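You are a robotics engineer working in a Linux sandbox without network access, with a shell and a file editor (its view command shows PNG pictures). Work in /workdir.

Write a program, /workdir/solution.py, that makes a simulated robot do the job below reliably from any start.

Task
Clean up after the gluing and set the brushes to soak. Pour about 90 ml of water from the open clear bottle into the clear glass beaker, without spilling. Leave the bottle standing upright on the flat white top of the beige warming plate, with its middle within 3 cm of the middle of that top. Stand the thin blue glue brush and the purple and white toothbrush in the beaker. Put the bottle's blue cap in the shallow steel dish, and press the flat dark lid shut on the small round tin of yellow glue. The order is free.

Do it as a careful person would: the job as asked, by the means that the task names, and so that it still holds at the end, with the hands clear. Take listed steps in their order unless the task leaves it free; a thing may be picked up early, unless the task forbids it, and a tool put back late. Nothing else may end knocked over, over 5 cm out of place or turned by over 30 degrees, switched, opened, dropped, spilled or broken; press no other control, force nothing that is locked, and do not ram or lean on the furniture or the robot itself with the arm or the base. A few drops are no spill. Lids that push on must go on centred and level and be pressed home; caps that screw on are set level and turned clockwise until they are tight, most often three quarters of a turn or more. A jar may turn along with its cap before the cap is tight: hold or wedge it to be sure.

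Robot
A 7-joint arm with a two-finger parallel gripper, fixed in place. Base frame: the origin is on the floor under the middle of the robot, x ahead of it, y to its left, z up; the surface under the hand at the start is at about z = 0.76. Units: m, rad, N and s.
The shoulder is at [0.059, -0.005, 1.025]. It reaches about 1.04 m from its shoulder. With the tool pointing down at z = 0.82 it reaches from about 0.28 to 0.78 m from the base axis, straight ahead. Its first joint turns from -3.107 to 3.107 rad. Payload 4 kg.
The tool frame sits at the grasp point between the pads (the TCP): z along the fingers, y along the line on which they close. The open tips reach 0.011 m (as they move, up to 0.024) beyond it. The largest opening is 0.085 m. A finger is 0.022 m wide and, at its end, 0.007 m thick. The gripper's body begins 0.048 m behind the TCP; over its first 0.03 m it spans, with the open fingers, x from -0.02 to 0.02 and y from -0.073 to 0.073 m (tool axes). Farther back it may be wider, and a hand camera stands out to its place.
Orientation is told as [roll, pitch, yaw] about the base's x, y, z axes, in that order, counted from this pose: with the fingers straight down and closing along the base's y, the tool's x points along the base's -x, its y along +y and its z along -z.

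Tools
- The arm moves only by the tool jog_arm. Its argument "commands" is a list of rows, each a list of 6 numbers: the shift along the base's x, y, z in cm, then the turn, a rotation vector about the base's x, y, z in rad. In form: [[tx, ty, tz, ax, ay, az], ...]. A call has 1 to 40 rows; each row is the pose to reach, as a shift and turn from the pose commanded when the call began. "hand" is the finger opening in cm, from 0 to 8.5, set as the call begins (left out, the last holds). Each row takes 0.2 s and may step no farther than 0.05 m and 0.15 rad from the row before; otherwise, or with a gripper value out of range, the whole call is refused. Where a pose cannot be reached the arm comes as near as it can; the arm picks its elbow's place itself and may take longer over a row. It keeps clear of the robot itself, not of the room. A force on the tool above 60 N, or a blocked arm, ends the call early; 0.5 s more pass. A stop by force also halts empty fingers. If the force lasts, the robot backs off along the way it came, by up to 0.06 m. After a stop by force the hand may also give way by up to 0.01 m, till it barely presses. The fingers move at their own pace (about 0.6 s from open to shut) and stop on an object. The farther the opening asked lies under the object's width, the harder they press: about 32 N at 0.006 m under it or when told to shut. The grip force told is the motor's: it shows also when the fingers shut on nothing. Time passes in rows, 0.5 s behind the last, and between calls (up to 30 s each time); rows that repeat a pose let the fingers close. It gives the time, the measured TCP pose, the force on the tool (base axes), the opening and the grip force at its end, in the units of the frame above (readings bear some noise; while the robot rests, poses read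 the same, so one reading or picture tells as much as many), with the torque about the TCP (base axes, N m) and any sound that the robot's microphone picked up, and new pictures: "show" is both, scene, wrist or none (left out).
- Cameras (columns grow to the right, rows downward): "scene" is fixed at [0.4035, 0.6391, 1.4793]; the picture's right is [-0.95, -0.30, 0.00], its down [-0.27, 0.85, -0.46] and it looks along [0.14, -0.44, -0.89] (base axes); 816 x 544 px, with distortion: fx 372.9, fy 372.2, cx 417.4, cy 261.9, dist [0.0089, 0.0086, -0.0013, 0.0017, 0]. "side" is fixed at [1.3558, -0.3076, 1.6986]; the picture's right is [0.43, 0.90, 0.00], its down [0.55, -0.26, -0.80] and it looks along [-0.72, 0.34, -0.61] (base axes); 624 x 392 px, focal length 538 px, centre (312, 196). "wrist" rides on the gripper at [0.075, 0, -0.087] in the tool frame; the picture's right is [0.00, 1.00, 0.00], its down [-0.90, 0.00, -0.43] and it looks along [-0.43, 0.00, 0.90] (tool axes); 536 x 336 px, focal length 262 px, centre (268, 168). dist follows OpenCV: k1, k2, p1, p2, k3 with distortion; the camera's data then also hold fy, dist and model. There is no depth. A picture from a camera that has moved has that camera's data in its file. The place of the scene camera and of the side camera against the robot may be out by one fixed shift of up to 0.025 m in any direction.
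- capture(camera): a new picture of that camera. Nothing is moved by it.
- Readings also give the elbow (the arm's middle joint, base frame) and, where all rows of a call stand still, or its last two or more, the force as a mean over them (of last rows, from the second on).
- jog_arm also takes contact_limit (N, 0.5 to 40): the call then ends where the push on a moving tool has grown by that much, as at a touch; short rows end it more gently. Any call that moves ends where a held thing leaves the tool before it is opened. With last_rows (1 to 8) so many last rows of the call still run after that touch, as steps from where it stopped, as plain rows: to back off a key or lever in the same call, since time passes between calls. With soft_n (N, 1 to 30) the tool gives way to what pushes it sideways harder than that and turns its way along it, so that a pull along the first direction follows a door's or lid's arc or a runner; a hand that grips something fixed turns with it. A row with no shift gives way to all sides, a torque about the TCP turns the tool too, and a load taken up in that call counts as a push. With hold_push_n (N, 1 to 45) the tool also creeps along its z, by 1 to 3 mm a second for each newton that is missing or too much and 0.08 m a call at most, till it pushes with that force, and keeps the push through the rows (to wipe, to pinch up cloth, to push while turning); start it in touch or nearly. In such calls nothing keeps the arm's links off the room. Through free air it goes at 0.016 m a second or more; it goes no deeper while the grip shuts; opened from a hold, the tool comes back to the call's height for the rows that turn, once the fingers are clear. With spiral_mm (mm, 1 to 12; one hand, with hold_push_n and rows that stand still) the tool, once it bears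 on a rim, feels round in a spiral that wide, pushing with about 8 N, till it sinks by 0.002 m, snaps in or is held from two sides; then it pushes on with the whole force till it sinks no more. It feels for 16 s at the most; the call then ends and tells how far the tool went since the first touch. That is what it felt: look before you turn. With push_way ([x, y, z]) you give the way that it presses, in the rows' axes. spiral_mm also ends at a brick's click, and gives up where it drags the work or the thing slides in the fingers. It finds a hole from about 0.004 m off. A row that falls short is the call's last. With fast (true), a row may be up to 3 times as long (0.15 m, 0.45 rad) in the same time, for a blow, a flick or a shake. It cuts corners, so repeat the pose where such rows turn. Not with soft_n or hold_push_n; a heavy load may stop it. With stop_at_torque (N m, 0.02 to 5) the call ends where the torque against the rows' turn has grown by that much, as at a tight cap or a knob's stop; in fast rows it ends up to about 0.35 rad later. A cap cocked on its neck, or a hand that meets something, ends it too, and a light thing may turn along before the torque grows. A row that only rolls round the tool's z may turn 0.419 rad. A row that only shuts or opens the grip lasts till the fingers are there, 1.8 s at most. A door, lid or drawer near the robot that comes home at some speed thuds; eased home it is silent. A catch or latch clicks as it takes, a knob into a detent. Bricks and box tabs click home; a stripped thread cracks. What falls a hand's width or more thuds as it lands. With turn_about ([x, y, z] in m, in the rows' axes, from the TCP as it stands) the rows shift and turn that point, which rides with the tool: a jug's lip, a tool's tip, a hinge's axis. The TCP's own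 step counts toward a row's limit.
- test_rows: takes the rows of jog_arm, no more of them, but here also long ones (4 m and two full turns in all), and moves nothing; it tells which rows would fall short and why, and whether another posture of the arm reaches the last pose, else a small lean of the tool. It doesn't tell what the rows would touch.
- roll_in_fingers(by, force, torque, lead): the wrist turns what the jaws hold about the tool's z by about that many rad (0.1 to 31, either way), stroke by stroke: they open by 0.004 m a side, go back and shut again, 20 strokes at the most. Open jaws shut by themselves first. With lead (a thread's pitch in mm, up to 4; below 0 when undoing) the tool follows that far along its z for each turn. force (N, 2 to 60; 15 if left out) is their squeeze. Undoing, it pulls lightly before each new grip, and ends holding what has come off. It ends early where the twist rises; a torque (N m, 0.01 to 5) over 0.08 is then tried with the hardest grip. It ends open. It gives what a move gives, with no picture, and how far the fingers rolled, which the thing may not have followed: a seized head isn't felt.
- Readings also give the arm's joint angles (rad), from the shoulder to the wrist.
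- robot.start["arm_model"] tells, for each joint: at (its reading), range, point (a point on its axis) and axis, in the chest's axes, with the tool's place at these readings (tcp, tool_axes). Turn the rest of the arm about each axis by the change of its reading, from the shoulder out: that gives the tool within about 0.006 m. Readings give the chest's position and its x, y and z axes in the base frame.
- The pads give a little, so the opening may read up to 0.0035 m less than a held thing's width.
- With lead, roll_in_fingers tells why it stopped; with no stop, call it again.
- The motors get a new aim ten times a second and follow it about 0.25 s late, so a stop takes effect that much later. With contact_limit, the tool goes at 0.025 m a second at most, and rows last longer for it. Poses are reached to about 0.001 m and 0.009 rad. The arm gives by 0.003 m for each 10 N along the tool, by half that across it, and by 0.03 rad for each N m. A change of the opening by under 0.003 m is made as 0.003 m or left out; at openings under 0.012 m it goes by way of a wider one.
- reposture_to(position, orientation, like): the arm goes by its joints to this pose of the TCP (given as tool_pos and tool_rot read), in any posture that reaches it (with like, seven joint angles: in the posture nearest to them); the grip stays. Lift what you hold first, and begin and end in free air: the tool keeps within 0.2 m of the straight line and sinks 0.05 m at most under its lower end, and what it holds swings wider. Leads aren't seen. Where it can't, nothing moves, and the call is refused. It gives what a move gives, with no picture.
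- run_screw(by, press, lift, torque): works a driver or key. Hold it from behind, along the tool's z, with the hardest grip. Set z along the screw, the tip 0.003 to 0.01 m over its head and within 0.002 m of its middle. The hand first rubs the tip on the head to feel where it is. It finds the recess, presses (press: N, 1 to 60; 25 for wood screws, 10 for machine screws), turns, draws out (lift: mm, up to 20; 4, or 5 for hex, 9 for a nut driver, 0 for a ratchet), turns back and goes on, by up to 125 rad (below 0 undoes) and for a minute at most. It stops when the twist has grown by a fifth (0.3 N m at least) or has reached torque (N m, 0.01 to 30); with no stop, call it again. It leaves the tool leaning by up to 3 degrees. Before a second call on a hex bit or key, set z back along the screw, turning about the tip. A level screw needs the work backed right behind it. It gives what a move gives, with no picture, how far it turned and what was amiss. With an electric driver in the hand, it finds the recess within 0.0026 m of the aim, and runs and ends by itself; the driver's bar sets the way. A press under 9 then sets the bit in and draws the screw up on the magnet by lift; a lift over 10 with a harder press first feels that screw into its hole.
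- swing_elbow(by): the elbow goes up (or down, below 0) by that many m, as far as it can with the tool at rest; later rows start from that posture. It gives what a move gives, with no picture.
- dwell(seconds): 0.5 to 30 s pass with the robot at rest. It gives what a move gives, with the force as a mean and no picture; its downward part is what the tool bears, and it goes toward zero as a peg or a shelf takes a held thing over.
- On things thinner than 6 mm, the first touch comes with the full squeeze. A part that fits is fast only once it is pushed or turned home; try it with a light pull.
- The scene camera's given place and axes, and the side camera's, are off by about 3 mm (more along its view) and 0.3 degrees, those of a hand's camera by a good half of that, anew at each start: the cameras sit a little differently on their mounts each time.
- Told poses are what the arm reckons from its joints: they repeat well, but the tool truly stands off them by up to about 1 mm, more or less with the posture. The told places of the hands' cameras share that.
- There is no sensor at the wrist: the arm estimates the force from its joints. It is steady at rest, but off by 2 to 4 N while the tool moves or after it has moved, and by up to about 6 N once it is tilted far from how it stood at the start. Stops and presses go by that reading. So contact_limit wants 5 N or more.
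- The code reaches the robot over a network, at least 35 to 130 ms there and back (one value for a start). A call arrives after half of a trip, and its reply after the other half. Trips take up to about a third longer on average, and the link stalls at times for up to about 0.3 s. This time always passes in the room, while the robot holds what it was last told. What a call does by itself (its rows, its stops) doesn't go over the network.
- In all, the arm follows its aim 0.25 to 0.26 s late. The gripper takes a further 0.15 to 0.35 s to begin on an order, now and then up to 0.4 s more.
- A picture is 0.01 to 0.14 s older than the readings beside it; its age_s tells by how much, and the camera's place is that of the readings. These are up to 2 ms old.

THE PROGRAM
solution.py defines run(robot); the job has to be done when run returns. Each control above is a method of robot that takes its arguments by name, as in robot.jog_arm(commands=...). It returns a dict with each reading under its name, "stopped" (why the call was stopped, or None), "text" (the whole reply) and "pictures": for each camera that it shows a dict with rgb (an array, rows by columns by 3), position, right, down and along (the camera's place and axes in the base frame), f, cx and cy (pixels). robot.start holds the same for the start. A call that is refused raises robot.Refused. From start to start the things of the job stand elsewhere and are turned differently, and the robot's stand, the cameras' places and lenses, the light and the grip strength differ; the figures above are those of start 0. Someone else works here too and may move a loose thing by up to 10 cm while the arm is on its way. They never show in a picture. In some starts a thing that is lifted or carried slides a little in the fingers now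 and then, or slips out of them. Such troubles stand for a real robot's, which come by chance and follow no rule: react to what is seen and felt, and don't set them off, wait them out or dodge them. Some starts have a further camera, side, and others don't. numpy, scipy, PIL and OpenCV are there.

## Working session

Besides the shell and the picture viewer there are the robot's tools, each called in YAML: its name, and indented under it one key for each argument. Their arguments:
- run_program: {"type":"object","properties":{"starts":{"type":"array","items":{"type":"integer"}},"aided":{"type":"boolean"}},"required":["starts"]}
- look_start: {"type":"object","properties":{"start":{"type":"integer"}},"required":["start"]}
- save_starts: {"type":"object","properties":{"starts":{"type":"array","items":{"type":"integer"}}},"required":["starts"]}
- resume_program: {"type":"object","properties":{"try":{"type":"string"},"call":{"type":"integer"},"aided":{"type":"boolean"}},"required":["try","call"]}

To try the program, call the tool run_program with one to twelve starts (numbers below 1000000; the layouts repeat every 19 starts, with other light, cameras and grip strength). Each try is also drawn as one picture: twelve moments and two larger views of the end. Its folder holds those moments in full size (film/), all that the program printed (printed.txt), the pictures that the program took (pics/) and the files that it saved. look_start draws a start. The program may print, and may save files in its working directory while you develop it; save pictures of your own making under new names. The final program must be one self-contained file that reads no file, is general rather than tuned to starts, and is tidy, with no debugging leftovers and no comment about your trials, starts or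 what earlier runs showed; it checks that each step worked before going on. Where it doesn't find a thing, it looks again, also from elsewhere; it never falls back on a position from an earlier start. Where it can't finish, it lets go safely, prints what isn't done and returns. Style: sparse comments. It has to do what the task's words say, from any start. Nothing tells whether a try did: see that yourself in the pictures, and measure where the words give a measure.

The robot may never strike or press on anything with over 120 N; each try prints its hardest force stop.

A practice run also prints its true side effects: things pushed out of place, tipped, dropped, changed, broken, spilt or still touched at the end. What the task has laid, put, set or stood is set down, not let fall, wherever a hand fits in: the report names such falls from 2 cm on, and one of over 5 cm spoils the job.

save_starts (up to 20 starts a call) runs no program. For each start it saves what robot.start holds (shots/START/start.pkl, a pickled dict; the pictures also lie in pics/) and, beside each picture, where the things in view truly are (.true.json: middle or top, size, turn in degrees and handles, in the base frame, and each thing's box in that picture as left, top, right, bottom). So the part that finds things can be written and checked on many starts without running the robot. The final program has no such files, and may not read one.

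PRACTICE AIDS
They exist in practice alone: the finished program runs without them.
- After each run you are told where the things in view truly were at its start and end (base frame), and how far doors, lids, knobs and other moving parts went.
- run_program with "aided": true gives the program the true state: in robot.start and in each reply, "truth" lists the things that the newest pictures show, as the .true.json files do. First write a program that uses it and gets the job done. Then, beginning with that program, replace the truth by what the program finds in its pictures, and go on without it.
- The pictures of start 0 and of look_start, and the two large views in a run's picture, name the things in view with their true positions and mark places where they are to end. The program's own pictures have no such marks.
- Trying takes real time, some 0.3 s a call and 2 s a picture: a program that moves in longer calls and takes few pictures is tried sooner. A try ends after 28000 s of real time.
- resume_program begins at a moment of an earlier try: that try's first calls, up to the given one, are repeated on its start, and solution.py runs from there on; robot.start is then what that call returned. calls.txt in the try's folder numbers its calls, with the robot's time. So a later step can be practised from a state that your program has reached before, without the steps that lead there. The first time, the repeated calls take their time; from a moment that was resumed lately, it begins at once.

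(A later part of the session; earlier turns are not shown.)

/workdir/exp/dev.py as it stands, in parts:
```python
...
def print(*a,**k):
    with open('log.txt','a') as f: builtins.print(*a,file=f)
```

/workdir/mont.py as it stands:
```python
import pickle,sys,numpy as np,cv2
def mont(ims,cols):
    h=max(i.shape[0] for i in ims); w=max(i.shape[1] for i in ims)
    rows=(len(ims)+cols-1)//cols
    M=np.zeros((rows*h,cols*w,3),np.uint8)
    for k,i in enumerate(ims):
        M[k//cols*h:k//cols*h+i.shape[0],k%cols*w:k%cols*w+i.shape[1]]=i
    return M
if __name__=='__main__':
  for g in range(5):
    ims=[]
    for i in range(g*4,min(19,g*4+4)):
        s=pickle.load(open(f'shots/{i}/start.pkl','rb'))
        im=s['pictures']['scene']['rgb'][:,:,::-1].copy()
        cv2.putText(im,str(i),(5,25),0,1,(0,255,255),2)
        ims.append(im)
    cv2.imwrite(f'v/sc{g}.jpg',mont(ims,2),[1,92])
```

```bash
cd /workdir && cat exp/r_lean.py && cat runs/037_start76026/log.txt | cut -c1-220 | head -150
```

```text
KEYS=[(0, [0.768, 0.264, 0.312, 0.324]), (1, [0.86, 0.18, 0.381, 0.263]), (2, [0.725, 0.34, 0.248, 0.3]), (3, [0.716, 0.095, 0.269, 0.289]), (4, [0.721, 0.338, 0.27, 0.392]), (5, [0.643, 0.516, 0.253, 0.394]), (6, [0.658, 0.191, 0.219, 0.595]), (7, [0.771, 0.025, 0.271, -0.188]), (8, [0.815, 0.188, 0.295, 0.12]), (9, [0.766, -0.011, 0.33, 0.221]), (10, [0.76, 0.137, 0.269, 0.357]), (11, [0.725, 0.298, 0.235, 0.367]), (12, [0.659, 0.194, 0.254, 0.345]), (13, [0.801, 0.138, 0.293, 0.346]), (14, [0.796, 0.219, 0.273, 0.325]), (15, [0.747, 0.441, 0.249, 0.466]), (16, [0.769, 0.401, 0.223, 0.407]), (17, [0.756, 0.129, 0.318, 0.5]), (18, [0.699, 0.434, 0.291, 0.249])]
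import os
SCEN=['dish50','dish20cap','charger_edge','charger_top','tin30','glue','tooth','dish38cap','dish60cap','dish30','charger_edge','cap28']
class Dev5(Job):
    def survey(self):
        super().survey()
        k=SCEN[PICK(self)]; rng=np.random.default_rng(int(1e6*abs(self.spots['tin'].xy[0]))); S=self.spots
        if k.endswith('cap'): self.stow_cap()
        a=HEADS; u=heading(a)[:,:2]; ch=self.plate+[0,.2]
        if k.startswith('dish'): xy,h=S['dish'].xy+int(k[4:6])/1000*u,.045
        elif k=='charger_edge': xy,h=ch+np.c_[rng.uniform(-.04,.02,24),np.full(24,.053)],.04
        elif k=='charger_top': xy,h=ch+rng.uniform(-.015,.015,(24,2)),.04
        elif k=='tin30': xy,h=S['tin'].xy+.034*u,.035
        elif k=='cap28': xy,h=S['cap'].xy+.028*u,.04
        else:
            s=S['glue brush' if k=='glue' else 'toothbrush']; xy,h=s.xy+rng.uniform(.03,.08,(24,1))*heading(s.angle)[:2]+rng.choice([-.015,.015],(24,1))*heading(s.angle+np.pi/2)[:2],.03
        head,lean=grid(HEADS,[0.,.2,.4])
        def plan():
            grasp=pinch(S['lid'].xy,head,lean,.063,.0015); hover=raised(grasp,.06)
            return [Leg(self.overhead(hover),hand_balls(OPEN)),Leg(hover,hand_balls(OPEN),['lid']),Leg(grasp,hand_balls(OPEN),['lid'])],lean
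        self.grip(OPEN); _,(grasp,)=self.approach('lid',plan); self.close_on('lid',grasp); self.retreat()
        i,hd=grid(np.arange(24),HEADS)
        down=self.carrying((np.c_[xy[i],np.full(len(i),TABLE+h)],about_z(hd)))
        n,ps=self.set_out([Leg(self.overhead(down),self.balls()),Leg(down,hand_balls(OPEN))],rng.uniform(0,.3,len(i)))
        self.step_to(ps[1],step=.02); self.spots['lid']=Spot(self.carried()[0][:2]); self.stale.add('lid'); self.release(None,.03); self.retreat()
        print('SCEN',k,xy[i[n]].round(3)); self.scen=k
        AFTER(self)
    def steps(self): return STEPS(self,super().steps())
def PICK(self):
    import json
    key=min(KEYS,key=lambda k:norm(np.array(k[1])-np.r_[self.spots['tin'].xy,self.spots['beaker'].xy]))
    return key[0]%12
def AFTER(self):
    xy=self.spots['lid'].xy; poses=list(self.scan_poses())
    nearest=sorted(np.argsort([norm(p[:2]-xy) for p,_ in poses])[:6])
    self.scan([poses[i] for i in nearest]); t=[tb(l['truth'] or [],'glue tin lid') for l in LOG[-6:]]; t=[x for x in t if x]
    print('TRUE',t and t[0]); self.inspect(at_height(t[0]['centre'][:2] if t else xy,.02))
def STEPS(self,s): return {}
Job=Dev5
def AFTER(self): pass
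def STEPS(self,s): return {k:v for k,v in s.items() if 'tin' in k}
find_lid=logged(find_lid,lambda r:(round(r[0],2),r[1].round(3)))
def _d(r):
    t=[x for x in (tb(l['truth'] or [],'glue tin lid') for l in LOG[-2:]) if x]
    return ('lift',round(1000*(r[0][2]-TABLE),1),'tilt',round(np.degrees(np.arccos(r[1][2,2]))),t and (t[0].get('tilt'),(1000*(r[0]+.004*r[1][:,2]-t[0]['centre'])).round(1)))
fit_disc=logged(fit_disc,_d)
look round survey 0.0
   mount_error 19 [ 0.3 -0.7  3.9]
  plan 81.0 9 q [ 0.   0.3 -0.   1.5  0.   1.4  0.2] [np.float64(0.603), np.float64(0.104)] 0.3
  detect 20 cap 1 True [0.4804 0.0203] moved 1 err [0.4 0.3]
  got cap 91.4 0.0456 26.5
  held 21 cap true-exp (tool mm) [-0.7 -0.6 -0.5] 0.0456 26.7
  detect 21 dish 1 True [ 0.4358 -0.1001] moved 0 err [ 0.8 -0.1]
  jog 110.0 to [ 0.4358 -0.1003  0.7865] at [0.4364, -0.1011, 0.7995] load z 0.769 F [-0.3, -0.2, 1.5] 0.0456 26.8 stopped in row 9: the force on the tool changed by as much a 
  plan 133.6 45 q [-0.5  0.4 -0.   1.2  0.   1.5 -1.9] [np.float64(0.56), np.float64(0.138)] 0.1
  detect 22 lid 1 True [ 0.5011 -0.2098] moved 1 err [1.1 0.2]
  got lid 141.8 0.0632 27.1
  plan 148.4 426 q [-0.4  0.2 -0.   1.6  0.   1.4 -1.2] [np.float64(0.529), np.float64(0.105)] 0.5
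SCEN dish38cap [ 0.426 -0.137]
  -> True
shut the tin tin_shut 156.2
  -> False
shut the tin shut_tin 156.2
   find_lid 28 (0.04, array([0.277, 0.053, 0.776]))
  detect 34 lid 6 True [ 0.4143 -0.1994] moved 63 err [1.3 0.6]
  plan 194.8 46 q [-0.6  0.3  0.   1.5 -0.1  1.4  1.9] [np.float64(0.576), np.float64(0.115)] 0.3
  detect 35 lid 1 True [ 0.4131 -0.2001] moved 1 err [ 0.1 -0.1]
  got lid 204.6 0.0624 26.5
  held 36 lid true-exp (tool mm) [-0.1 -0.1  0.1] 0.0624 26.7
  detect 36 tin 1 True [0.7713 0.0247] moved 1 err [ 0.3 -0.3]
  refit 36 True [ 0.2 -0.4  0.5] [0. 0. 0.]
  plan 220.7 6 q [ 0.4  1.   0.6  1.  -0.4  1.  -0.4] [np.float64(0.661), np.float64(0.148)] 0.0
  held 37 lid true-exp (tool mm) [-0.   0.6 -1.5] 0.0621 26.8
  detect 37 tin 1 True [0.7771 0.0219] moved 6 err [ 0.1 -0.1]
  refit 37 True [-0.5  0.2 -1.4] [0. 0. 0.]
  plan 232.1 9 q [ 0.1  1.1  0.5  0.9 -0.6  1.1 -0.2] [np.float64(0.621), np.float64(0.163)] 0.0
  held 38 lid true-exp (tool mm) [-0.2  0.1 -0.7] 0.0621 26.7
  detect 38 tin 1 True [0.7813 0.0288] moved 8 err [ 0.3 -0.2]
  refit 38 True [ 0.1 -0.3 -0.1] [0. 0. 0.]
  plan 243.6 10 q [ 0.2  1.1  0.5  0.8 -0.5  1.2 -0.3] [np.float64(0.589), np.float64(0.161)] 0.0
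  held 39 lid true-exp (tool mm) [ 0.4  0.5 -0.6] 0.0621 26.7
  detect 39 tin 1 True [0.7839 0.0335] moved 5 err [ 0.9 -0.5]
  refit 39 True [ 0.2 -0.1  0. ] [0. 0. 0.]
  plan 254.2 7 q [ 0.3  1.1  0.6  0.8 -0.5  1.1 -0.4] [np.float64(0.557), np.float64(0.158)] 0.0
  held 40 lid true-exp (tool mm) [-0.4  0.6 -0.5] 0.0621 26.4
  detect 40 tin 1 True [0.7876 0.0324] moved 4 err [ 0.6 -0.6]
shut the tin: the lid doesn't go over the tin's rim
  plan 276.8 7 q [-0.6  0.3 -0.   1.4 -0.1  1.5  2.4] [np.float64(0.559), np.float64(0.12)] 0.1
  jog 283.4 to [ 0.4137 -0.2002  0.7675] at [0.4138, -0.2004, 0.7797] load z 0.7602 F [1.2, 0.6, 1.3] 0.0621 26.6 stopped in row 10: the force on the tool changed by as much  
  -> False
shut the tin tin_shut 289.4
  -> False
shut the tin shut_tin 289.4
  plan 295.8 46 q [-0.6  0.3  0.   1.5 -0.1  1.4  1.9] [np.float64(0.574), np.float64(0.115)] 0.3
  detect 41 lid 1 True [ 0.4139 -0.2011] moved 1 err [-0.1 -1.1]
  got lid 305.6 0.0632 27.2
  held 42 lid true-exp (tool mm) [ 1.2 -0.8 -0.7] 0.0624 24.9
  detect 42 tin 1 True [0.788  0.0323] moved 0 err [ 1.  -0.7]
  refit 42 True [ 0.8 -0.8  0.1] [0. 0. 0.]
  plan 320.6 6 q [ 0.3  1.1  0.6  0.9 -0.4  1.  -0.4] [np.float64(0.511), np.float64(0.152)] 0.0
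  held 43 lid true-exp (tool mm) [-0.1  0.9 -0.3] 0.0621 24.7
  detect 43 tin 1 True [0.7935 0.0285] moved 7 err [ 0.5 -0.5]
  refit 43 True [-0.4  0.7 -0.2] [0. 0. 0.]
  plan 331.9 9 q [ 0.1  1.1  0.5  0.8 -0.6  1.2 -0.3] [np.float64(0.459), np.float64(0.154)] 0.0
  held 44 lid true-exp (tool mm) [ 0.1  0.2 -0.4] 0.0621 24.7
  detect 44 tin 1 True [0.7977 0.036 ] moved 9 err [ 0.7 -0. ]
  refit 44 True [-0.1 -0.3 -0.7] [0. 0. 0.]
  plan 343.3 10 q [ 0.2  1.2  0.5  0.6 -0.5  1.3 -0.4] [np.float64(0.413), np.float64(0.151)] 0.0
  held 45 lid true-exp (tool mm) [-0.2  0.6  0.2] 0.0621 24.8
  detect 45 tin 1 True [0.7999 0.039 ] moved 4 err [ 0.9 -0. ]
  refit 45 True [-0.1 -0.1  0. ] [0. 0. 0.]
  plan 354.1 7 q [ 0.3  1.1  0.6  0.7 -0.4  1.2 -0.4] [np.float64(0.374), np.float64(0.148)] 0.0
  held 46 lid true-exp (tool mm) [ 0.   0.6 -0.3] 0.0621 24.8
  detect 46 tin 1 True [0.8029 0.0372] moved 4 err [-0.1 -0.8]
shut the tin: the lid doesn't go over the tin's rim
  plan 375.9 7 q [-0.6  0.3 -0.   1.4 -0.1  1.5  2.4] [np.float64(0.558), np.float64(0.121)] 0.1
  jog 382.5 to [ 0.4145 -0.2012  0.7674] at [0.4146, -0.2012, 0.7793] load z 0.7599 F [-0.4, 0.3, 2.2] 0.0621 24.9 stopped in row 10: the force on the tool changed by as much  
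  -> False
shut the tin tin_shut 388.5
  -> False
shut the tin shut_tin 388.5
  plan 404.1 164 q [-0.3  0.2  0.   1.6  0.2  1.3 -1.2] [np.float64(0.454), np.float64(0.101)] 0.3
  detect 47 lid 1 True [ 0.4154 -0.2013] moved 1 err [ 0.4 -0.3]
  got lid 413.9 0.0632 26.8
  held 48 lid true-exp (tool mm) [ 0.3  0.1 -1.1] 0.0621 25.5
  detect 48 tin 1 True [0.8029 0.0376] moved 0 err [-0.1 -0.4]
  refit 48 True [ 0.1 -0.2 -0.5] [0. 0. 0.]
  plan 427.7 6 q [ 0.1  1.  -0.2  1.   0.5  0.9 -0.9] [np.float64(0.577), np.float64(0.164)] 0.0
  held 49 lid true-exp (tool mm) [-0.4  0.4 -0.4] 0.0621 24.4
  detect 49 tin 1 True [0.809  0.0341] moved 7 err [-0.  -0.9]
  refit 49 True [-0.6 -0.1  0.1] [0. 0. 0.]
  plan 439.9 9 q [-0.1  1.1 -0.4  0.8  0.4  1.  -0.7] [np.float64(0.531), np.float64(0.16)] 0.0
  held 50 lid true-exp (tool mm) [ 0.3 -0.6 -1. ] 0.0621 24.7
  detect 50 tin 1 True [0.8131 0.0409] moved 8 err [ 0.1 -0.1]
  refit 50 True [-0.  -0.2 -0.5] [0. 0. 0.]
  plan 452.2 10 q [-0.1  1.1 -0.4  0.7  0.4  1.1 -0.7] [np.float64(0.493), np.float64(0.158)] 0.0
  held 51 lid true-exp (tool mm) [ 0.2  0.4 -0.1] 0.0621 24.8
  detect 51 tin 1 True [0.8157 0.0445] moved 4 err [ 0.7 -0.5]
  refit 51 True [ 0.2 -0.   0.1] [0. 0. 0.]
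  plan 462.8 7 q [ 0.1  1.1 -0.3  0.8  0.5  1.1 -0.9] [np.float64(0.459), np.float64(0.156)] 0.0
  held 52 lid true-exp (tool mm) [-0.1  0.8 -0.1] 0.0621 24.1
  detect 52 tin 1 True [0.8199 0.042 ] moved 5 err [-0.1 -0. ]
shut the tin: the lid doesn't go over the tin's rim
  plan 492.2 7 q [-0.6  0.3 -0.   1.4 -0.1  1.6  2.4] [np.float64(0.47), np.float64(0.13)] 0.1
  jog 498.7 to [ 0.4158 -0.2011  0.7685] at [0.4163, -0.2012, 0.7804] load z 0.7599 F [-0.3, 0.7, 1.3] 0.0621 25.1 stopped in row 10: the force on the tool changed by as much  
  -> False
shut the tin tin_shut 504.7
  -> False
shut the tin tin_shut 504.7
  -> False
shut the tin shut_tin 504.7
  plan 511.3 47 q [-0.6  0.3  0.   1.5 -0.2  1.5  2. ] [np.float64(0.566), np.float64(0.121)] 0.3
  detect 53 lid 1 True [ 0.4165 -0.2022] moved 1 err [-0.5 -1.2]
  got lid 521.2 0.0627 27.1
  held 54 lid true-exp (tool mm) [ 0.6 -0.2 -0.2] 0.0627 26.9
  detect 54 tin 1 True [0.8196 0.0421] moved 0 err [-0.4  0.1]
  refit 54 True [ 0.6 -0.5  0.4] [0. 0. 0.]
  plan 534.5 3 q [ 0.2  1.2  0.4  0.5 -0.2  1.3 -0.1] [np.float64(0.457), np.float64(0.158)] 0.0
  held 55 lid true-exp (tool mm) [ 0.4  0.4 -1.1] 0.0627 26.7
  detect 55 tin 1 True [0.8197 0.0342] moved 8 err [-0.3 -0.8]
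  refit 55 True [ 0.   0.5 -0.8] [0. 0. 0.]
  plan 545.9 6 q [ 0.2  1.   0.3  1.  -0.4  0.8  0.2] [np.float64(0.529), np.float64(0.16)] 0.0
  held 56 lid true-exp (tool mm) [ 0.1  0.1 -0.2] 0.0627 26.4
  detect 56 tin 1 True [0.8205 0.0345] moved 1 err [-0.5 -0.5]
  refit 56 True [-0.2 -0.3  0. ] [0. 0. 0.]
  plan 557.4 9 q [ 0.   1.2  0.3  0.6 -0.4  1.2  0.2] [np.float64(0.518), np.float64(0.162)] 0.0
  held 57 lid true-exp (tool mm) [ 0.5  0.5 -0.8] 0.0627 26.7
  detect 57 tin 1 True [0.8208 0.042 ] moved 8 err [-0.2 -1. ]
  refit 57 True [-0.1  0.3 -0.7] [0. 0. 0.]
  plan 568.8 7 q [ 0.2  1.1  0.4  0.9 -0.4  0.9  0.1] [np.float64(0.528), np.float64(0.16)] 0.0
  held 58 lid true-exp (tool mm) [ 0.9 -0.6 -0.8] 0.0627 26.1
  detect 58 tin 1 True [0.8212 0.0422] moved 0 err [ 0.2 -0.8]
shut the tin: the lid doesn't go over the tin's rim
  plan 589.5 7 q [-0.6  0.3 -0.   1.4 -0.1  1.6  2.4] [np.float64(0.47), np.float64(0.13)] 0.1
  jog 596.1 to [ 0.4166 -0.2027  0.7685] at [0.417, -0.2027, 0.7804] load z 0.7599 F [-0.1, 0.4, 1.7] 0.0627 25.9 stopped in row 10: the force on the tool changed by as much  
  -> False
shut the tin tin_shut 602.1
  -> False
shut the tin shut_tin 602.1
  plan 608.5 47 q [-0.7  0.3  0.   1.5 -0.2  1.5  2. ] [np.float64(0.566), np.float64(0.121)] 0.3
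  detect 59 lid 1 True [ 0.4171 -0.2032] moved 1 err None
  got lid 618.2 0.0632 26.6
  held 60 lid true-exp (tool mm) [ 1.6  0.4 -0.4] 0.0632 26.9
  detect 60 tin 1 True [0.8213 0.0424] moved 0 err [ 0.3 -0.6]
  refit 60 True [ 1.3 -0.2 -0.5] [0. 0. 0.]
  plan 631.5 3 q [ 0.2  1.2  0.5  0.5 -0.2  1.3 -0. ] [np.float64(0.459), np.float64(0.157)] 0.0
  held 61 lid true-exp (tool mm) [0.3 0.7 0.5] 0.0621 25.1
  detect 61 tin 1 True [0.8218 0.0354] moved 7 err [ 0.8 -0.6]
  refit 61 True [-0.1  0.3  0.3] [0. 0. 0.]
  plan 642.9 6 q [ 0.2  1.   0.3  1.  -0.4  0.8  0.2] [np.float64(0.527), np.float64(0.16)] 0.0
  held 62 lid true-exp (tool mm) [-0.4  0.  -0.2] 0.0621 25.0
  detect 62 tin 1 True [0.8292 0.035 ] moved 7 err [ 0.2 -1. ]
  refit 62 True [-0.4 -0.2 -0.2] [0. 0. 0.]
  plan 654.4 9 q [ 0.   1.2  0.3  0.5 -0.4  1.3  0.1] [np.float64(0.443), np.float64(0.157)] 0.0
  held 63 lid true-exp (tool mm) [ 1.   0.4 -0.9] 0.0621 25.0
  detect 63 tin 1 True [0.8294 0.0431] moved 8 err [ 0.4 -0.9]
```

```bash
cd /workdir && cat cv.py | head -40; for s in 76019 76022 76028; do echo == $s; cat runs/037_start$s/log.txt | cut -c1-200 | sed -n '1,60p'; done
```

```text
"""cv.py RUN START cols scale call... : pictures of a clean run by call number"""
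import sys,cv2,glob,json
from mont import mont
def pics(run,start):
    d=f'runs/{run}_start{start}'
    calls=[int(l.split()[0]) for l in open(d+'/calls.txt') if 'capture' in l]
    return dict(zip(calls,sorted(glob.glob(d+'/pics/*_wrist.png'),key=lambda f:int(f.split('/')[-1].split('_')[0]))[1:]))
if __name__=='__main__':
    P=pics(*sys.argv[1:3]); ims=[]; sc=float(sys.argv[4])
    for n in map(int,sys.argv[5:]):
        im=cv2.resize(cv2.imread(P[n]),None,fx=sc,fy=sc,interpolation=cv2.INTER_CUBIC); cv2.putText(im,str(n),(5,20),0,0.6,(0,255,255),1); ims.append(im)
    cv2.imwrite('v/s.jpg',mont(ims,int(sys.argv[3])),[1,93])
== 76019
look round survey 0.0
   mount_error 19 [-0.7  0.4 -2. ]
  plan 82.4 27 q [ 0.5  0.5 -0.1  1.1  0.   1.5  1.8] [np.float64(0.5), np.float64(0.097)] 0.1
  detect 20 lid 1 True [0.5011 0.2897] moved 2 err [ 1.1 -0.3]
  got lid 90.3 0.0633 25.3
  plan 100.7 554 q [ 0.7  0.7  0.   0.8 -0.   1.6 -0.2] [np.float64(0.4), np.float64(0.087)] 0.6
SCEN dish50 [0.482 0.386]
  -> True
shut the tin tin_shut 108.4
  -> False
shut the tin shut_tin 108.4
   find_lid 26 (0.59, array([0.444, 0.393, 0.776]))
  plan 124.1 13 q [ 0.6  0.3 -0.1  1.5 -0.   1.1  0.1] [np.float64(0.974), np.float64(0.07)] 0.1
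   fit_disc 28 ('lift', np.float64(11.4), 'tilt', 5, (1, array([-0.1, -2.1,  1.4])))
  plan 130.5 8 q [ 0.8  0.5 -0.   1.1  0.   1.4 -0.3] [np.float64(0.595), np.float64(0.077)] 0.1
shut the tin: the lid isn't in the fingers
  -> False
shut the tin tin_shut 148.8
  -> False
shut the tin shut_tin 148.8
   find_lid 34 (0.59, array([0.441, 0.395, 0.776]))
  plan 164.1 13 q [ 0.6  0.3 -0.   1.5 -0.   1.1  0.1] [np.float64(0.974), np.float64(0.068)] 0.1
   fit_disc 36 ('lift', np.float64(10.0), 'tilt', 3, (0, array([ 0.2, -2.4,  1. ])))
shut the tin: the arm finds no free way
  -> False
shut the tin tin_shut 168.6
  -> False
shut the tin shut_tin 168.6
   find_lid 42 (0.59, array([0.442, 0.395, 0.776]))
  plan 183.0 13 q [ 0.6  0.3 -0.1  1.5 -0.   1.1  0.1] [np.float64(0.973), np.float64(0.07)] 0.1
   fit_disc 44 ('lift', np.float64(10.0), 'tilt', 5, (0, array([ 0.2, -2.2,  1. ])))
  plan 189.6 16 q [ 0.8  0.5 -0.   1.1 -0.   1.4  0.3] [np.float64(0.595), np.float64(0.08)] 0.1
shut the tin: the lid isn't in the fingers
  -> False
shut the tin tin_shut 207.3
  -> False
shut the tin tin_shut 207.3
  -> False
shut the tin shut_tin 207.3
   find_lid 50 (0.59, array([0.442, 0.399, 0.776]))
  plan 223.2 13 q [ 0.6  0.3 -0.   1.5 -0.   1.1  0.1] [np.float64(0.971), np.float64(0.068)] 0.1
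   fit_disc 52 ('lift', np.float64(10.0), 'tilt', 2, (0, array([ 0.6, -2.1,  1. ])))
shut the tin: the arm finds no free way
  -> False
shut the tin tin_shut 228.3
  -> False
shut the tin shut_tin 228.3
   find_lid 58 (0.58, array([0.441, 0.399, 0.776]))
  plan 242.6 13 q [ 0.6  0.3 -0.   1.5 -0.   1.1  0.1] [np.float64(0.971), np.float64(0.068)] 0.1
   fit_disc 60 ('lift', np.float64(9.4), 'tilt', 2, (0, array([ 0.4, -1.8,  0.4])))
  plan 250.1 21 q [ 0.7  0.5 -0.   1.2 -0.1  1.3  0.6] [np.float64(0.69), np.float64(0.081)] 0.1
shut the tin: the lid isn't in the fingers
  -> False
shut the tin tin_shut 268.1
  -> False
shut the tin tin_shut 268.1
  -> False
shut the tin shut_tin 268.1
   find_lid 66 (0.57, array([0.438, 0.403, 0.776]))
  plan 283.6 13 q [ 0.7  0.3  0.   1.5 -0.   1.1  0.1] [np.float64(0.969), np.float64(0.065)] 0.1
== 76022
look round survey 0.0
   mount_error 19 [ 1.3 -0.7 -0.6]
  plan 82.7 27 q [ 0.4  0.4 -0.1  1.3  0.   1.5  1.9] [np.float64(0.573), np.float64(0.101)] 0.1
  detect 20 lid 1 True [0.5007 0.1895] moved 1 err [ 0.7 -0.5]
  got lid 90.7 0.0633 32.2
  plan 97.5 341 q [ 0.2  0.5  0.   1.2 -0.   1.5  1.2] [np.float64(0.543), np.float64(0.117)] 0.5
SCEN charger_top [0.552 0.079]
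  -> True
shut the tin tin_shut 105.5
  -> False
shut the tin shut_tin 105.5
   find_lid 26 (0.57, array([0.552, 0.079, 0.792]))
  plan 122.8 5 q [-0.1  0.2 -0.   1.6 -0.1  1.   0.4] [np.float64(0.844), np.float64(0.088)] 0.1
   fit_disc 28 ('lift', np.float64(28.6), 'tilt', 2, (0, array([0.6, 0.4, 1.6])))
  plan 132.4 24 q [ 0.1  0.5 -0.   1.2 -0.   1.5  1.4] [np.float64(0.552), np.float64(0.119)] 0.2
  got lid 139.8 0.0627 32.0
shut the tin: there is no place for the lid
  jog 156.3 to [0.5536 0.0774 0.7723] at [0.5541, 0.0772, 0.8058] load z 0.7885 F [1.7, -0.4, -0.7] 0.0627 32.0 stopped in row 16: the force on the tool changed by as much  
  -> False
shut the tin tin_shut 163.1
  -> False
shut the tin shut_tin 163.1
   find_lid 34 (0.57, array([0.553, 0.077, 0.8  ]))
  plan 180.8 5 q [-0.1  0.2 -0.   1.6 -0.1  1.   0.4] [np.float64(0.845), np.float64(0.088)] 0.1
   fit_disc 36 ('lift', np.float64(28.4), 'tilt', 3, (0, array([0.5, 0.2, 1.4])))
  plan 190.8 24 q [ 0.1  0.5 -0.   1.2 -0.   1.5  1.5] [np.float64(0.555), np.float64(0.12)] 0.2
  got lid 198.2 0.0627 31.3
shut the tin: there is no place for the lid
  jog 214.8 to [0.5544 0.0747 0.7723] at [0.555, 0.0743, 0.8026] load z 0.7853 F [2.2, -0.8, -1.5] 0.0624 30.4 stopped in row 16: the force on the tool changed by as much  
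  -> False
shut the tin tin_shut 221.4
  -> False
shut the tin shut_tin 221.4
   find_lid 42 (0.61, array([0.554, 0.074, 0.8  ]))
  plan 239.2 5 q [-0.1  0.2 -0.   1.6 -0.1  1.   0.4] [np.float64(0.843), np.float64(0.088)] 0.1
   fit_disc 44 ('lift', np.float64(28.0), 'tilt', 6, (6, array([ 0.8, -0.2,  1. ])))
  plan 251.9 60 q [ 0.1  0.4  0.1  1.3 -0.1  1.4 -2.4] [np.float64(0.628), np.float64(0.111)] 0.2
  got lid 259.2 0.0624 31.7
shut the tin: there is no place for the lid
  jog 275.9 to [0.5504 0.0695 0.7723] at [0.5496, 0.07, 0.8061] load z 0.7888 F [1.1, -0.8, 0.3] 0.0624 30.8 stopped in row 16: the force on the tool changed by as much  
  -> False
shut the tin tin_shut 282.4
  -> False
shut the tin tin_shut 282.4
  -> False
shut the tin shut_tin 282.4
   find_lid 50 (0.58, array([0.547, 0.068, 0.792]))
  plan 303.4 1 q [ 0.   0.1  0.   1.7 -0.   1.   0. ] [np.float64(0.814), np.float64(0.088)] 0.1
   fit_disc 52 ('lift', np.float64(26.6), 'tilt', 3, (5, array([ 0.6,  0.2, -0.4])))
  plan 311.6 80 q [ 0.2  0.4  0.   1.3  0.   1.5 -1.2] [np.float64(0.597), np.float64(0.111)] 0.2
  got lid 319.2 0.0633 31.7
shut the tin: there is no place for the lid
  jog 335.6 to [0.5456 0.0706 0.7723] at [0.5457, 0.0712, 0.8061] load z 0.7888 F [0.6, -0.7, -1.4] 0.0624 29.2 stopped in row 15: the force on the tool changed by as much  
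  -> False
shut the tin tin_shut 342.4
  -> False
shut the tin shut_tin 342.4
   find_lid 58 (0.65, array([0.544, 0.073, 0.792]))
  plan 359.8 5 q [-0.1  0.1 -0.   1.7 -0.1  1.   0.4] [np.float64(0.819), np.float64(0.087)] 0.1
   fit_disc 60 ('lift', np.float64(27.0), 'tilt', 5, (5, array([ 0.2, -0.2,  0. ])))
== 76028
look round survey 0.0
   mount_error 19 [-0.1 -1.4 -0. ]
  plan 81.1 45 q [ 0.1  0.4  0.   1.2 -0.   1.5 -2.4] [np.float64(0.554), np.float64(0.119)] 0.1
  detect 20 lid 1 True [0.5508 0.0404] moved 0 err [0.8 0.4]
  got lid 89.0 0.0632 36.0
  plan 105.8 463 q [ 0.   0.2 -0.   1.6  0.   1.4  1.8] [np.float64(0.533), np.float64(0.097)] 0.5
SCEN dish30 [0.452 0.02 ]
  -> True
shut the tin tin_shut 113.8
  -> False
shut the tin shut_tin 113.8
   find_lid 26 (0.49, array([0.45 , 0.031, 0.784]))
  plan 132.0 1 q [-0.1 -0.1  0.1  1.9 -0.   1.   0.1] [np.float64(0.588), np.float64(0.056)] 0.1
   fit_disc 28 ('lift', np.float64(21.5), 'tilt', 20, (20, array([ 2. , -0.4,  1.2])))
  plan 142.9 29 q [ 0.2  0.2 -0.   1.6  0.2  1.4  1.6] [np.float64(0.515), np.float64(0.093)] 0.1
shut the tin: the lid isn't in the fingers
  -> False
shut the tin tin_shut 158.4
  -> False
shut the tin shut_tin 158.4
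   find_lid 34 (0.62, array([0.433, 0.034, 0.776]))
  plan 176.3 1 q [-0.1 -0.2  0.   2.  -0.   1.   0.2] [np.float64(0.555), np.float64(0.048)] 0.1
   fit_disc 36 ('lift', np.float64(8.4), 'tilt', 5, (0, array([ 0.4,  0.2, -0.6])))
shut the tin: the arm finds no free way
  -> False
shut the tin tin_shut 181.3
  -> False
shut the tin shut_tin 181.3
   find_lid 42 (0.65, array([0.433, 0.034, 0.776]))
  plan 196.1 1 q [-0.1 -0.2  0.   2.  -0.   1.   0.2] [np.float64(0.554), np.float64(0.048)] 0.1
   fit_disc 44 ('lift', np.float64(10.0), 'tilt', 5, (0, array([0.6, 0. , 1. ])))
  plan 204.7 13 q [-0.1  0.1 -0.1  1.7 -0.1  1.3  0.8] [np.float64(0.368), np.float64(0.088)] 0.1
  got lid 216.6 0.0688 35.9
  plan 229.8 13 q [ 0.1  0.2  0.   1.6  0.2  1.5 -2.2] [np.float64(0.455), np.float64(0.094)] 0.1
  jog 235.3 to [ 0.4094 -0.0371  0.7671] at [0.4108, -0.0377, 0.7939] load z 0.7748 F [-0.5, 0.4, 4.5] 0.0644 36.0 stopped in row 5: the force on the tool changed by as much a 
  plan 246.8 148 q [ 0.2  0.3  0.   1.6  0.3  1.6 -2.3] [np.float64(0.457), np.float64(0.098)] 0.2
  detect 45 lid 1 True [ 0.4128 -0.0342] moved 5 err [1.8 2.8]
shut the tin: the lid isn't in the fingers
  -> False
shut the tin tin_shut 263.3
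  -> False
shut the tin tin_shut 263.3
  -> False
shut the tin shut_tin 263.3
   find_lid 51 (0.7, array([ 0.416, -0.034,  0.776]))
  plan 283.9 0 q [-0.1  0.   0.2  1.8 -0.1  1.2  0.3] [np.float64(0.713), np.float64(0.074)] 0.1
   fit_disc 53 ('lift', np.float64(8.0), 'tilt', 1, (0, array([ 1.4,  1.1, -1. ])))
  plan 292.3 12 q [-0.1  0.1  0.   1.6 -0.   1.4  0.9] [np.float64(0.416), np.float64(0.093)] 0.1
  jog 297.5 to [ 0.4166 -0.0339  0.7853] at [0.4173, -0.0342, 0.7993] load z None F [-0.9, -1.0, 2.8] 0.0852 0.3 stopped in row 12: the force on the tool changed by as much  
shut the tin: the hand met something on its way to the lid
  -> False
shut the tin tin_shut 300.8
  -> False
shut the tin shut_tin 300.8
   find_lid 59 (0.7, array([ 0.416, -0.034,  0.776]))
  plan 316.7 0 q [-0.2  0.   0.2  1.8 -0.1  1.2  0.3] [np.float64(0.713), np.float64(0.074)] 0.1
   fit_disc 61 ('lift', np.float64(8.4), 'tilt', 1, (0, array([ 0.6,  0.7, -0.6])))
  plan 324.8 12 q [-0.1  0.1  0.   1.6  0.   1.4  0.9] [np.float64(0.418), np.float64(0.093)] 0.1
  jog 329.9 to [ 0.4168 -0.0341  0.7857] at [0.4171, -0.0343, 0.7985] load z None F [-1.2, -0.8, 2.4] 0.0852 0.5 stopped in row 12: the force on the tool changed by as much  
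shut the tin: the hand met something on its way to the lid
```

```bash
cd /workdir && cat src/h_job.py
```

```text
# ---------------------------------------------------------------- the job

WANTED_ML, LEAST_ML_PER_RAD = 90.0, 260.0
BOTTLE_GRIP, BOTTLE_LEAN, LOOK_TILT = 0.068, 0.96, 0.5
TWISTS = [-0.75, -0.4, 0.0, 0.4, 0.75]
DISH_FLOOR, TIN_RIM, LID_SEAT, SKIRT = 0.008, 0.02, 0.013, 0.0305


class Job(Hand):
    def __init__(self, robot):
        super().__init__(robot)
        self.poured, self.left, self.shut, self.standing = 0.0, None, False, {}

    # ---- water

    def pourings(self, held, head, side, twist):
        """Legs from a look past the bottle at the beaker to the steepest tilt over it, `twist` aside of the hand's heading."""
        xy, balls = self.spots["beaker"].xy, with_load(hand_balls(0.07), "bottle", held)
        over = [compose(bottle_over(xy, head + twist, tilt), inverse(spun(held, twist)))
                for tilt in np.linspace(LOOK_TILT, TILTS[-1], 8)]
        view = sighting(hand_frame(head, BOTTLE_LEAN - LOOK_TILT), at_height(xy, 0.02), 0.28, 0.62 * side)
        return [Leg(pose, balls) for pose in (self.overhead(view), view, raised(view, 0.04), over[0])
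                ] + [Leg(pose, balls, ["beaker"]) for pose in over[1:]]

    def pick_bottle(self, to_pour):
        pours = [np.linspace(-2.1, 2.1, 9), [-1, 1], TWISTS] if to_pour else [[0.0]] * 3
        head, nod, swing, side, twist = grid(HEADS, NODS, *pours)
        held = compose(inverse((BOTTLE_GRIP * UP, hand_frame(0.0, BOTTLE_LEAN))), (np.zeros(3), np.eye(3)))
        empty, full = hand_balls(OPEN), with_load(hand_balls(0.07), "bottle", held)

        def plan():
            xy, _, lift = self.spots["bottle"]
            grasp = np.tile(at_height(xy, lift + BOTTLE_GRIP), (len(head), 1)), hand_frame(head, BOTTLE_LEAN)
            far, near, lifted = backed(grasp, 0.1), backed(grasp, 0.05), raised(backed(grasp, 0.018), 0.04)
            legs = [Leg(near, empty), Leg(grasp, empty), Leg(lifted, hand_balls(0.07)),
                    Leg(self.overhead(nodded(lifted, nod)), full)]
            legs += self.pourings(held, head + swing, side, twist) if to_pour else []
            legs = [Leg(self.overhead(nodded(far, 0.45)), empty), Leg(far, empty)
                    ] + [leg._replace(skip=[*leg.skip, "bottle"]) for leg in legs]
            return legs, 0.03 * np.abs(swing) + 0.1 * nod + 0.15 * np.abs(twist)

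        self.grip(OPEN)
        _, (grasp, lifted, above, *_) = self.approach("bottle", plan, looks=2)
        self.close_on("bottle", grasp)
        self.trail = [above]
        self.go(lifted, step=0.01)
        self.retreat()
        self.refit(self.look())

    def check_seat(self):
        """A bottle that has slid far in the fingers would swing round when tilted: it has to be taken anew."""
        mouth = placed(self.held, LIP[2] * UP)
        if not self.sighted or norm(mouth - (LIP[2] - BOTTLE_GRIP) * UP @ hand_frame(0.0, BOTTLE_LEAN)) > 0.014:
            raise Failed("the bottle has slid in the fingers")

    def tilted(self, head, tilt):
        """The tool pose for the bottle as it is held now, raised where the hand would come near the rim."""
        pose = self.carrying(bottle_over(self.spots["beaker"].xy, head, tilt))
        return raised(pose, np.clip(0.007 - self.room.hand_clearance(pose, hand_balls(self.gap)), 0, 0.03))

    def tilt(self, head, start, end, pace):
        if end > start:
            self.check_seat()
        self.go(*[self.tilted(head, tilt) for tilt in np.linspace(start, end, int(abs(end - start) / pace) + 2)[1:]])

    def watch(self):
        """A view that shows the bottle in the fingers and the beaker in its place."""
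        view = self.look()
        self.refit(view)
        outline = np.r_[circle(0.021, 0.136), circle(0.036, 0.09), circle(0.036, 0.0)]
        if not rim_seen(view.without(placed(self.carried(), outline)), self.spots["beaker"].xy):
            self.stale.add("beaker")
            raise Failed("the beaker has left its place")
        return view

    def flowing(self):
        first = self.look()
        self.robot.dwell(seconds=1)
        return stirring(first, self.watch(), placed(self.carried(), LIP)) > 10

    def pour_some(self, head):
        """Tilts till the water runs, then on by a little less than the bottle's shape says is wanted."""
        now = tilt_for(self.left + 25) if self.left else 1.0
        try:
            self.tilt(head, LOOK_TILT, now, 0.07)
            self.watch()
            while not self.left and now < TILTS[-1]:
                before, now = now, tilt_for(volume_at(now) - 15)
                self.tilt(head, before, now, 0.025)
                if self.flowing():
                    self.left = volume_at(now) + 7
            had, amount = self.left or VOLUMES[-1], np.interp(WANTED_ML - self.poured, [5, 30, 90], [2, 25, 63])
            end = min(tilt_for(had - amount), tilt_for(had) + amount / LEAST_ML_PER_RAD)
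            self.tilt(head, now, end, 0.006)
            self.left = volume_at(end)
            self.poured += had - self.left
            self.robot.dwell(seconds=4)
        finally:
            self.tilt(head, np.arccos(self.carried()[1][2, 2]), LOOK_TILT, 0.07)

    def pour(self):
        if self.standing:
            raise Failed("a brush stands in the way")
        self.need("bottle", "beaker")
        self.pick_bottle(to_pour=True)
        self.check_seat()
        head, side, twist = grid(HEADS, [-1, 1], TWISTS)
        index, (rise, *_) = self.approach("beaker", lambda: (self.pourings(self.held, head, side, twist), 0.15 * np.abs(twist)))
        beside, before, least, self.held = self.pose, self.view, self.poured, spun(self.held, twist[index])
        self.refit(before)
        for _ in range(5):
            self.step_to(rise, self.tilted(head[index] + twist[index], LOOK_TILT), step=0.025)
            self.pour_some(head[index] + twist[index])
            self.go(rise, beside, step=0.025)
            del self.trail[-2:]
            self.robot.dwell(seconds=1)
            held, expected = self.held, self.poured
            self.poured = gauge(before, self.watch(), self.spots["beaker"].xy, least)
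            if self.held is not held:
                self.left += max(expected - self.poured, 0)
            if self.poured > WANTED_ML - 5 or self.left < VOLUMES[-1] + 0.1:
                break
            self.left = self.left if self.poured > 10 else None
        self.retreat()
        if not self.enough_poured():
            raise Failed("too little water has come out")

    def enough_poured(self):
        return self.poured > WANTED_ML - 12

    def park_bottle(self):
        if self.plate is None:
            raise Failed("the warming plate is nowhere to be seen")
        if not self.load:
            self.pick_bottle(to_pour=False)
        self.set_down(Spot(self.plate, lift=PLATE_HEIGHT))

    def bottle_parked(self):
        if self.load or self.plate is None or self.lying("bottle"):
            return False
        views = self.inspect(at_height(self.plate, 0.12))
        score, _, xy = find_plate(views, Patch.around(self.plate, 0.2, 0.003))
        self.plate = xy if score > PLATE_LEAST else self.plate
        seen = self.detect("bottle", views, Patch.around(self.plate, 0.14, 0.0015), 0.1, PLATE_HEIGHT)
        return seen and norm(self.spots["bottle"].xy - self.plate) < 0.022

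    # ---- cap and lid

    def nudge(self, xy, axis):
        """Tips the cap flat from its side."""
        way, side, lean = grid([axis, axis + np.pi], [-np.pi / 2, np.pi / 2], [0.0, 0.2, 0.4, 0.6])
        place, frame = pinch(xy, way + side, lean, 0.0, 0.034)
        first, last = ((place + ahead * heading(way), frame) for ahead in (-0.033, 0.01))
        crowded = self.room.clearance(at_height(xy, 0.02) + 0.037 * heading(way)[:, None], 0.025, ["cap"]) < 0
        legs = [Leg(pose, hand_balls(0.0), ["cap"]) for pose in (self.overhead(first), raised(first, 0.05), first, last)]
        _, (_, hover, *push) = self.set_out(legs, lean + crowded)
        self.spots["cap"] = Spot(xy)
        self.stale.add("cap")
        self.grip(0.0)
        self.step_to(hover)
        self.attempt(*push, step=0.005, contact_limit=9)
        self.go(raised(self.pose, 0.05))
        self.retreat()
        self.grip(OPEN)

    def retrieve_cap(self):
        """Looks for the lost cap, which may have rolled off and lie on its side."""
        kind = ROUND["cap"]
        try:
            self.search("cap")
            xy = self.spots["cap"].xy
        except Failed:
            xy = find_rolled(self.scan(self.scan_poses()), Patch(*BENCH, 0.003), kind)[2]
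        views, near = self.inspect(at_height(xy, 0.03)), Patch.around(xy, 0.07, 0.0015)
        score, axis, xy = find_rolled(views, near, kind)
        if score > max(0.6, round_score(views, near, kind).max()):
            self.nudge(xy, axis)

    def stow_cap(self):
        if not self.known("cap"):
            self.retrieve_cap()
        self.need("cap", "dish")
        down = self.fetch("cap", 0.009, "dish", DISH_FLOOR, 0.24)
        self.step_to(raised(down, 0.05))
        self.touch_down(down)
        self.release(Spot(self.spots["dish"].xy, lift=DISH_FLOOR))
        self.retreat()

    def cap_stowed(self):
        if self.lying("cap"):
            return False
        views = self.revisit("dish", 0.02)
        return self.detect("cap", views, Patch.around(self.spots["dish"].xy, 0.055, 0.0015), lift=DISH_FLOOR)

    def locate_lid(self):
        """The pose of the lid, which may have come to rest on something; None if its print isn't seen."""
        views = self.scan_near(self.spots["lid"].xy) if "lid" in self.spots else self.scan(self.scan_poses())
        score, middle = find_lid(views, Patch(*BENCH, 0.003))
        return fit_disc(views + self.inspect(middle), middle, ROUND["lid"]) if score > 0.22 else None

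    def lay_flat(self, place):
        """Takes the lid off what it leans on and lays it on the bench."""
        head, lean = grid(HEADS, [0.0, 0.2, 0.4, 0.6])
        grips = raised(pinch((0, 0), head, lean, width_of("lid"), -0.001), -TABLE)
        grasps = compose(place, grips)
        hover = backed(grasps, 0.06)
        legs = [Leg(pose, hand_balls(OPEN), ["lid"]) for pose in (self.overhead(hover), hover, backed(grasps, 0.01))]
        self.grip(OPEN)
        index, (_, hover, _) = self.set_out(legs, 0.3 * lean + 5 * np.abs(grasps[1][:, 2, 1]))
        self.step_to(hover)
        self.close_on("lid", take(grasps, index))
        self.held = inverse(take(grips, index))
        self.retreat()
        self.put_back()

    def retrieve_lid(self):
        place = self.locate_lid()
        if place:
            self.note("lid", Spot(place[0][:2]))
            if place[0][2] > TABLE + 0.004:
                self.stale.add("lid")
                self.lay_flat(place)

    def hookings(self, xy, head):
        """Legs that hook one side of the tilted lid over the rim, draw the tin snug into it and lay the lid level."""
        way, scale = grid(np.arange(4) * np.pi / 2, [1.0, 0.65, 0.35])
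        legs = []
        for ahead, height, tilt in (0.006, 0.03, 0.17), (0.006, -0.0035, 0.17), (-0.003, -0.0035, 0.17), (-0.0045, -0.004, 0):
            frame = about_z(head + way) @ about_y(scale * tilt)
            edge = at_height(xy, TIN_RIM + height) + (SKIRT + scale * ahead)[:, None] * heading(head + way)
            pose = self.carrying((edge - SKIRT * frame[..., 0], frame @ about_z(-way)))
            legs.append(Leg(pose, hand_balls(self.gap), ["tin"]) if legs else Leg(pose, self.balls()))
        return legs, 0.3 * (way == 0) + 1.5 * (1 - scale) ** 2

    def seat_lid(self):
        """Lays the lid over the tin's rim, from another side where it doesn't sink."""
        head = bearing(compose(self.fetch("lid", 0.0015, "tin", TIN_RIM, 0.17), self.held)[1][:, 0])
        beside, tried = self.pose, []
        for _ in range(4):
            self.refit(self.view)
            legs, cost = self.hookings(fit_ring(self.view, self.spots["tin"].xy, *ROUND["tin"].rings[0][:2]), head)
            index, (_, *poses) = self.set_out(legs, cost + np.bincount(tried, minlength=len(cost)), steady=True)
            self.trail += [beside, raised(poses[-1], 0.05)]
            self.attempt(*poses, raised(poses[-1], -0.007), step=0.002, angle=0.03)
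            self.check_hold()
            if "snap" in self.heard or self.carried()[0][2] < TABLE + TIN_RIM - 0.0032:
                return
            tried.append(index)
            self.go(self.trail.pop(), self.trail.pop(), step=0.015)
            if not self.confirm("tin"):
                break
        raise Failed("the lid doesn't go over the tin's rim")

    def press_lid(self):
        """Presses on the middle of the lid with shut fingers."""
        head, lean = grid(HEADS, [0.0, 0.2, 0.4, 0.6])

        def plan():
            top = pinch(self.spots["lid"].xy, head, lean, 0.0, LID_SEAT + ROUND["lid"].height)
            return [Leg(pose, hand_balls(0.05), ["lid", "tin"]) for pose in (self.overhead(top), raised(top, 0.06), top)], lean

        self.grip(OPEN)
        _, (top,) = self.approach("lid", plan)
        self.grip(0.0)
        self.step_to(raised(top, 0.014), step=0.02)
        for depth in 0.012, 0.018, 0.024, 0.03:
            self.attempt(raised(top, -depth), step=0.002)
            self.shut = "snap" in self.heard or self.last["force"][2] > 27 and self.measured()[0][2] < top[0][2]
            if self.shut or self.last["force"][2] > 30:
                break
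        self.retreat()

    def shut_tin(self):
        if not self.lying("lid"):
            self.retrieve_lid()
        self.need("lid", "tin")
        self.heard = ""
        self.seat_lid()
        self.attempt(raised(self.pose, -0.009), step=0.002)
        self.shut, xy = "snap" in self.heard, self.carried()[0][:2]
        self.note("tin", Spot(xy))
        self.go(raised(self.measured(), 0.0005))
        self.release(Spot(xy, lift=LID_SEAT))
        self.retreat()
        if not self.shut:
            self.press_lid()

    def tin_shut(self):
        if not self.shut:
            return False
        xy = self.spots["tin"].xy
        if not self.detect("lid", self.inspect(at_height(xy, 0.02)), Patch.around(xy, 0.045, 0.001), lift=LID_SEAT):
            place = self.locate_lid()
            if place is None:
                raise Failed("the shut tin is nowhere to be seen")
            self.shut = abs(place[0][2] - TABLE - LID_SEAT) < 0.004 and place[1][2, 2] > 0.98
            if self.shut:
                self.note("tin", Spot(place[0][:2]))
                self.note("lid", Spot(place[0][:2], lift=LID_SEAT))
        return self.shut

    # ---- brushes

    def stick_grasps(self, name, spot, along, lean, flip, roll):
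        way, axis = heading(spot.angle), place_at(name, spot)[0]
        place, frame = pinch(spot.xy, np.full(len(lean), spot.angle), lean, STICK[name].width, 0.0012 + 0.007 * np.abs(roll))
        grasp = compose((axis + along[:, None] * way, turn(roll[:, None] * way)), (place - axis, frame @ about_z(flip)))
        view = sighting(grasp[1], at_height(spot.xy, 0.0) + 0.065 * way, 0.23, up=0.1)
        return [Leg(self.overhead(view), hand_balls(OPEN)), Leg(view, hand_balls(OPEN), [name]),
                Leg(raised(grasp, 0.05), hand_balls(0.032), [name]), Leg(grasp, hand_balls(0.03), [name])]

    def end_grasps(self, name, spot):
        """Ways of taking a stick by the end of its handle so that it can be stood in the beaker."""
        kind = STICK[name]
        along, lean, flip, roll = grid([0.5, 1.0, 1.6], np.arange(0.0, 0.8, 0.15), [0.0, np.pi], [0.0])
        cost = 0.25 * np.abs(lean - 0.5) + 0.03 * flip + 0.08 * np.abs(along - 1)
        legs = self.stick_grasps(name, spot, np.minimum(along * 0.16 * kind.length, kind.length - 0.11), lean, flip, roll)
        return legs, cost, lambda i: self.possible(*self.dips(name, compose(inverse(take(legs[-1].pose, i)), place_at(name, spot))))

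    def any_grasps(self, name, spot):
        """Ways of taking a stick anywhere, rolled a little about it where the arm's reach needs that."""
        along, lean, flip, roll = grid(np.arange(0.015, STICK[name].handle + 0.02, 0.012), np.arange(-0.9, 0.95, 0.15),
                                       [0.0, np.pi], np.arange(-2, 3) * 0.1)
        cost = 0.1 * np.abs(lean) + 2 * np.abs(along - 0.06) + 6 * np.abs(roll)
        return self.stick_grasps(name, spot, along, lean, flip, roll), cost

    def pick_stick(self, name, grasps):
        self.grip(OPEN)
        _, (hover, grasp) = self.approach(name, lambda: grasps(name, self.spots[name]))
        self.grip(0.03)
        self.step_to(hover)
        self.close_on(name, grasp)
        self.retreat()
        self.check_hold()

    def lay_handy(self, name):
        """Lays the held stick on a free place among the other things, from which it can be taken by its end."""
        length = STICK[name].length
        corners = cv2.convexHull(np.float32(np.concatenate(self.ground)))
        x, y, angle = grid(*[np.arange(a, b, 0.025) for a, b in zip(corners.min(0)[0], corners.max(0)[0])], HEADS[::2])
        middle = np.c_[x, y, np.full(len(x), TABLE + 0.006)]
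        points = middle[:, None] + np.linspace(-0.5, 0.5, 12)[:, None] * length * heading(angle)[:, None]
        inside = np.array([min(cv2.pointPolygonTest(corners, tuple(p[i, :2]), True) for i in (0, -1)) for p in points])
        free = (inside > 0) & (self.room.clearance(points, 0.007) > 0.01)
        ends, angle = points[free, 0], angle[free]
        cost = 0.2 * np.abs(wrap(angle - bearing(ends))) + 0.5 * np.abs(norm(ends[:, :2]) - 0.5)
        found = []
        for index, _, _, score in self.ways(self.settings((ends, about_z(angle))), cost) if free.any() else ():
            spot = Spot(ends[index, :2], angle[index])
            ease = self.ease(*self.end_grasps(name, spot))
            found += [(score + ease, spot)] if ease > IMPOSSIBLE else []
            if len(found) == 12:
                break
        for _, spot in sorted(found, key=lambda f: -f[0]):
            with suppress(NoWay):
                return self.set_down(spot)
        raise NoWay(f"there is no better place for the {name}")

    def dips(self, name, held):
        """Ways of standing a stick in the beaker, bristles down."""
        kind, xy = STICK[name], self.spots["beaker"].xy
        head, slant, aside = grid(HEADS, [0.05, 0.2, 0.35], [-0.015, 0.015] if self.standing else [0.0])
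        balls, empty = with_load(hand_balls(kind.width), name, held), hand_balls(0.03)
        frame = about_z(head) @ about_y(np.pi / 2 - slant)
        ahead = 0.006 + 0.025 * slant  # a stick that sags in the fingers falls short
        tip = at_height(xy, 0.006) + ahead[:, None] * heading(head) + aside[:, None] * heading(head + np.pi / 2)
        down = compose((tip - kind.length * frame[..., 0], frame), inverse(held))
        cost = -0.3 * slant
        for other in self.standing.values():
            shaft = tip[:, None] - np.linspace(0, kind.length, 12)[:, None] * frame[:, None, :, 0]
            offset = shaft[:, :, None] - (other + np.r_[xy, 0])
            cost = cost + 30 * np.maximum(0.016 - np.hypot(norm(offset[..., :2]), np.maximum(offset[..., 2], 0)).min((1, 2)), 0)
        view = sighting(hand_frame(bearing(down[1][..., 1]) + np.pi / 2, CAMERA_TILT), at_height(xy, 0.095), 0.26, 0.32, 0.1)
        hover, away = raised(down, 0.115 + 0.035 * len(self.standing)), backed(down, 0.04)
        return [Leg(self.overhead(view), balls, [name]), Leg(view, balls, [name]), Leg(hover, balls, [name]),
                Leg(down, empty), Leg(away, empty), Leg(raised(away, 0.115), empty)], cost

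    def soak(self, name):
        self.need(name, "beaker")
        if not self.possible(*self.end_grasps(name, self.spots[name])):
            self.pick_stick(name, self.any_grasps)
            self.lay_handy(name)
        self.pick_stick(name, self.end_grasps)
        _, (hover, down, _, above) = self.approach("beaker", lambda: self.dips(name, self.held))
        self.step_to(hover)
        self.check_hold()
        self.step_to(raised(down, 0.1), step=0.02)
        self.attempt(down, step=0.004, contact_limit=6)
        self.check_hold()
        if self.measured()[0][2] > down[0][2] + 0.025:
            raise Failed(f"the {name} doesn't go into the beaker")
        self.release(None)
        self.stale.add(name)
        self.trail[-1:] = [above]
        self.go(backed(self.pose, 0.04), step=0.015)
        self.retreat()

    def stands(self, name, views):
        xy = self.spots["beaker"].xy
        score, points = find_standing(views, xy, STICK[name])
        self.standing.pop(name, None)
        if score > 0.55:
            self.standing[name] = points - np.r_[xy, 0]
            self.room.cylinders[name] = [(p[:2], 0.008, p[2] - TABLE + 0.004) for p in points[12::2]]
        return name in self.standing

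    def soaking(self, name):
        if self.lying(name):
            return False
        self.need("beaker")
        views = self.inspect(at_height(self.spots["beaker"].xy, 0.08))
        return self.stands(name, views) or self.stands(name, self.revisit("beaker", 0.08))
```

```bash
cd /workdir && ls runs/037_start76026 runs/037_start76026/pics | head -30; python3 - <<'E'
import cv2,glob
from mont import mont
fs=sorted(glob.glob('runs/037_start76026/pics/*_wrist.png'),key=lambda f:int(f.split('/')[-1].split('_')[0]))
print(len(fs))
ims=[cv2.resize(cv2.imread(fs[i]),None,fx=1.3,fy=1.3,interpolation=cv2.INTER_CUBIC) for i in (22,35,36,37)]
cv2.imwrite('v/s.jpg',mont(ims,2),[1,93])
E
```

```text
runs/037_start76026:
calls.txt
film
film.png
log.pkl
log.txt
pics
printed.txt
solution.py

runs/037_start76026/pics:
000_scene.json
000_scene.png
000_side.json
000_side.png
000_wrist.json
000_wrist.png
003_wrist.json
003_wrist.png
005_wrist.json
005_wrist.png
007_wrist.json
007_wrist.png
010_wrist.json
010_wrist.png
012_wrist.json
012_wrist.png
014_wrist.json
014_wrist.png
017_wrist.json
67
```

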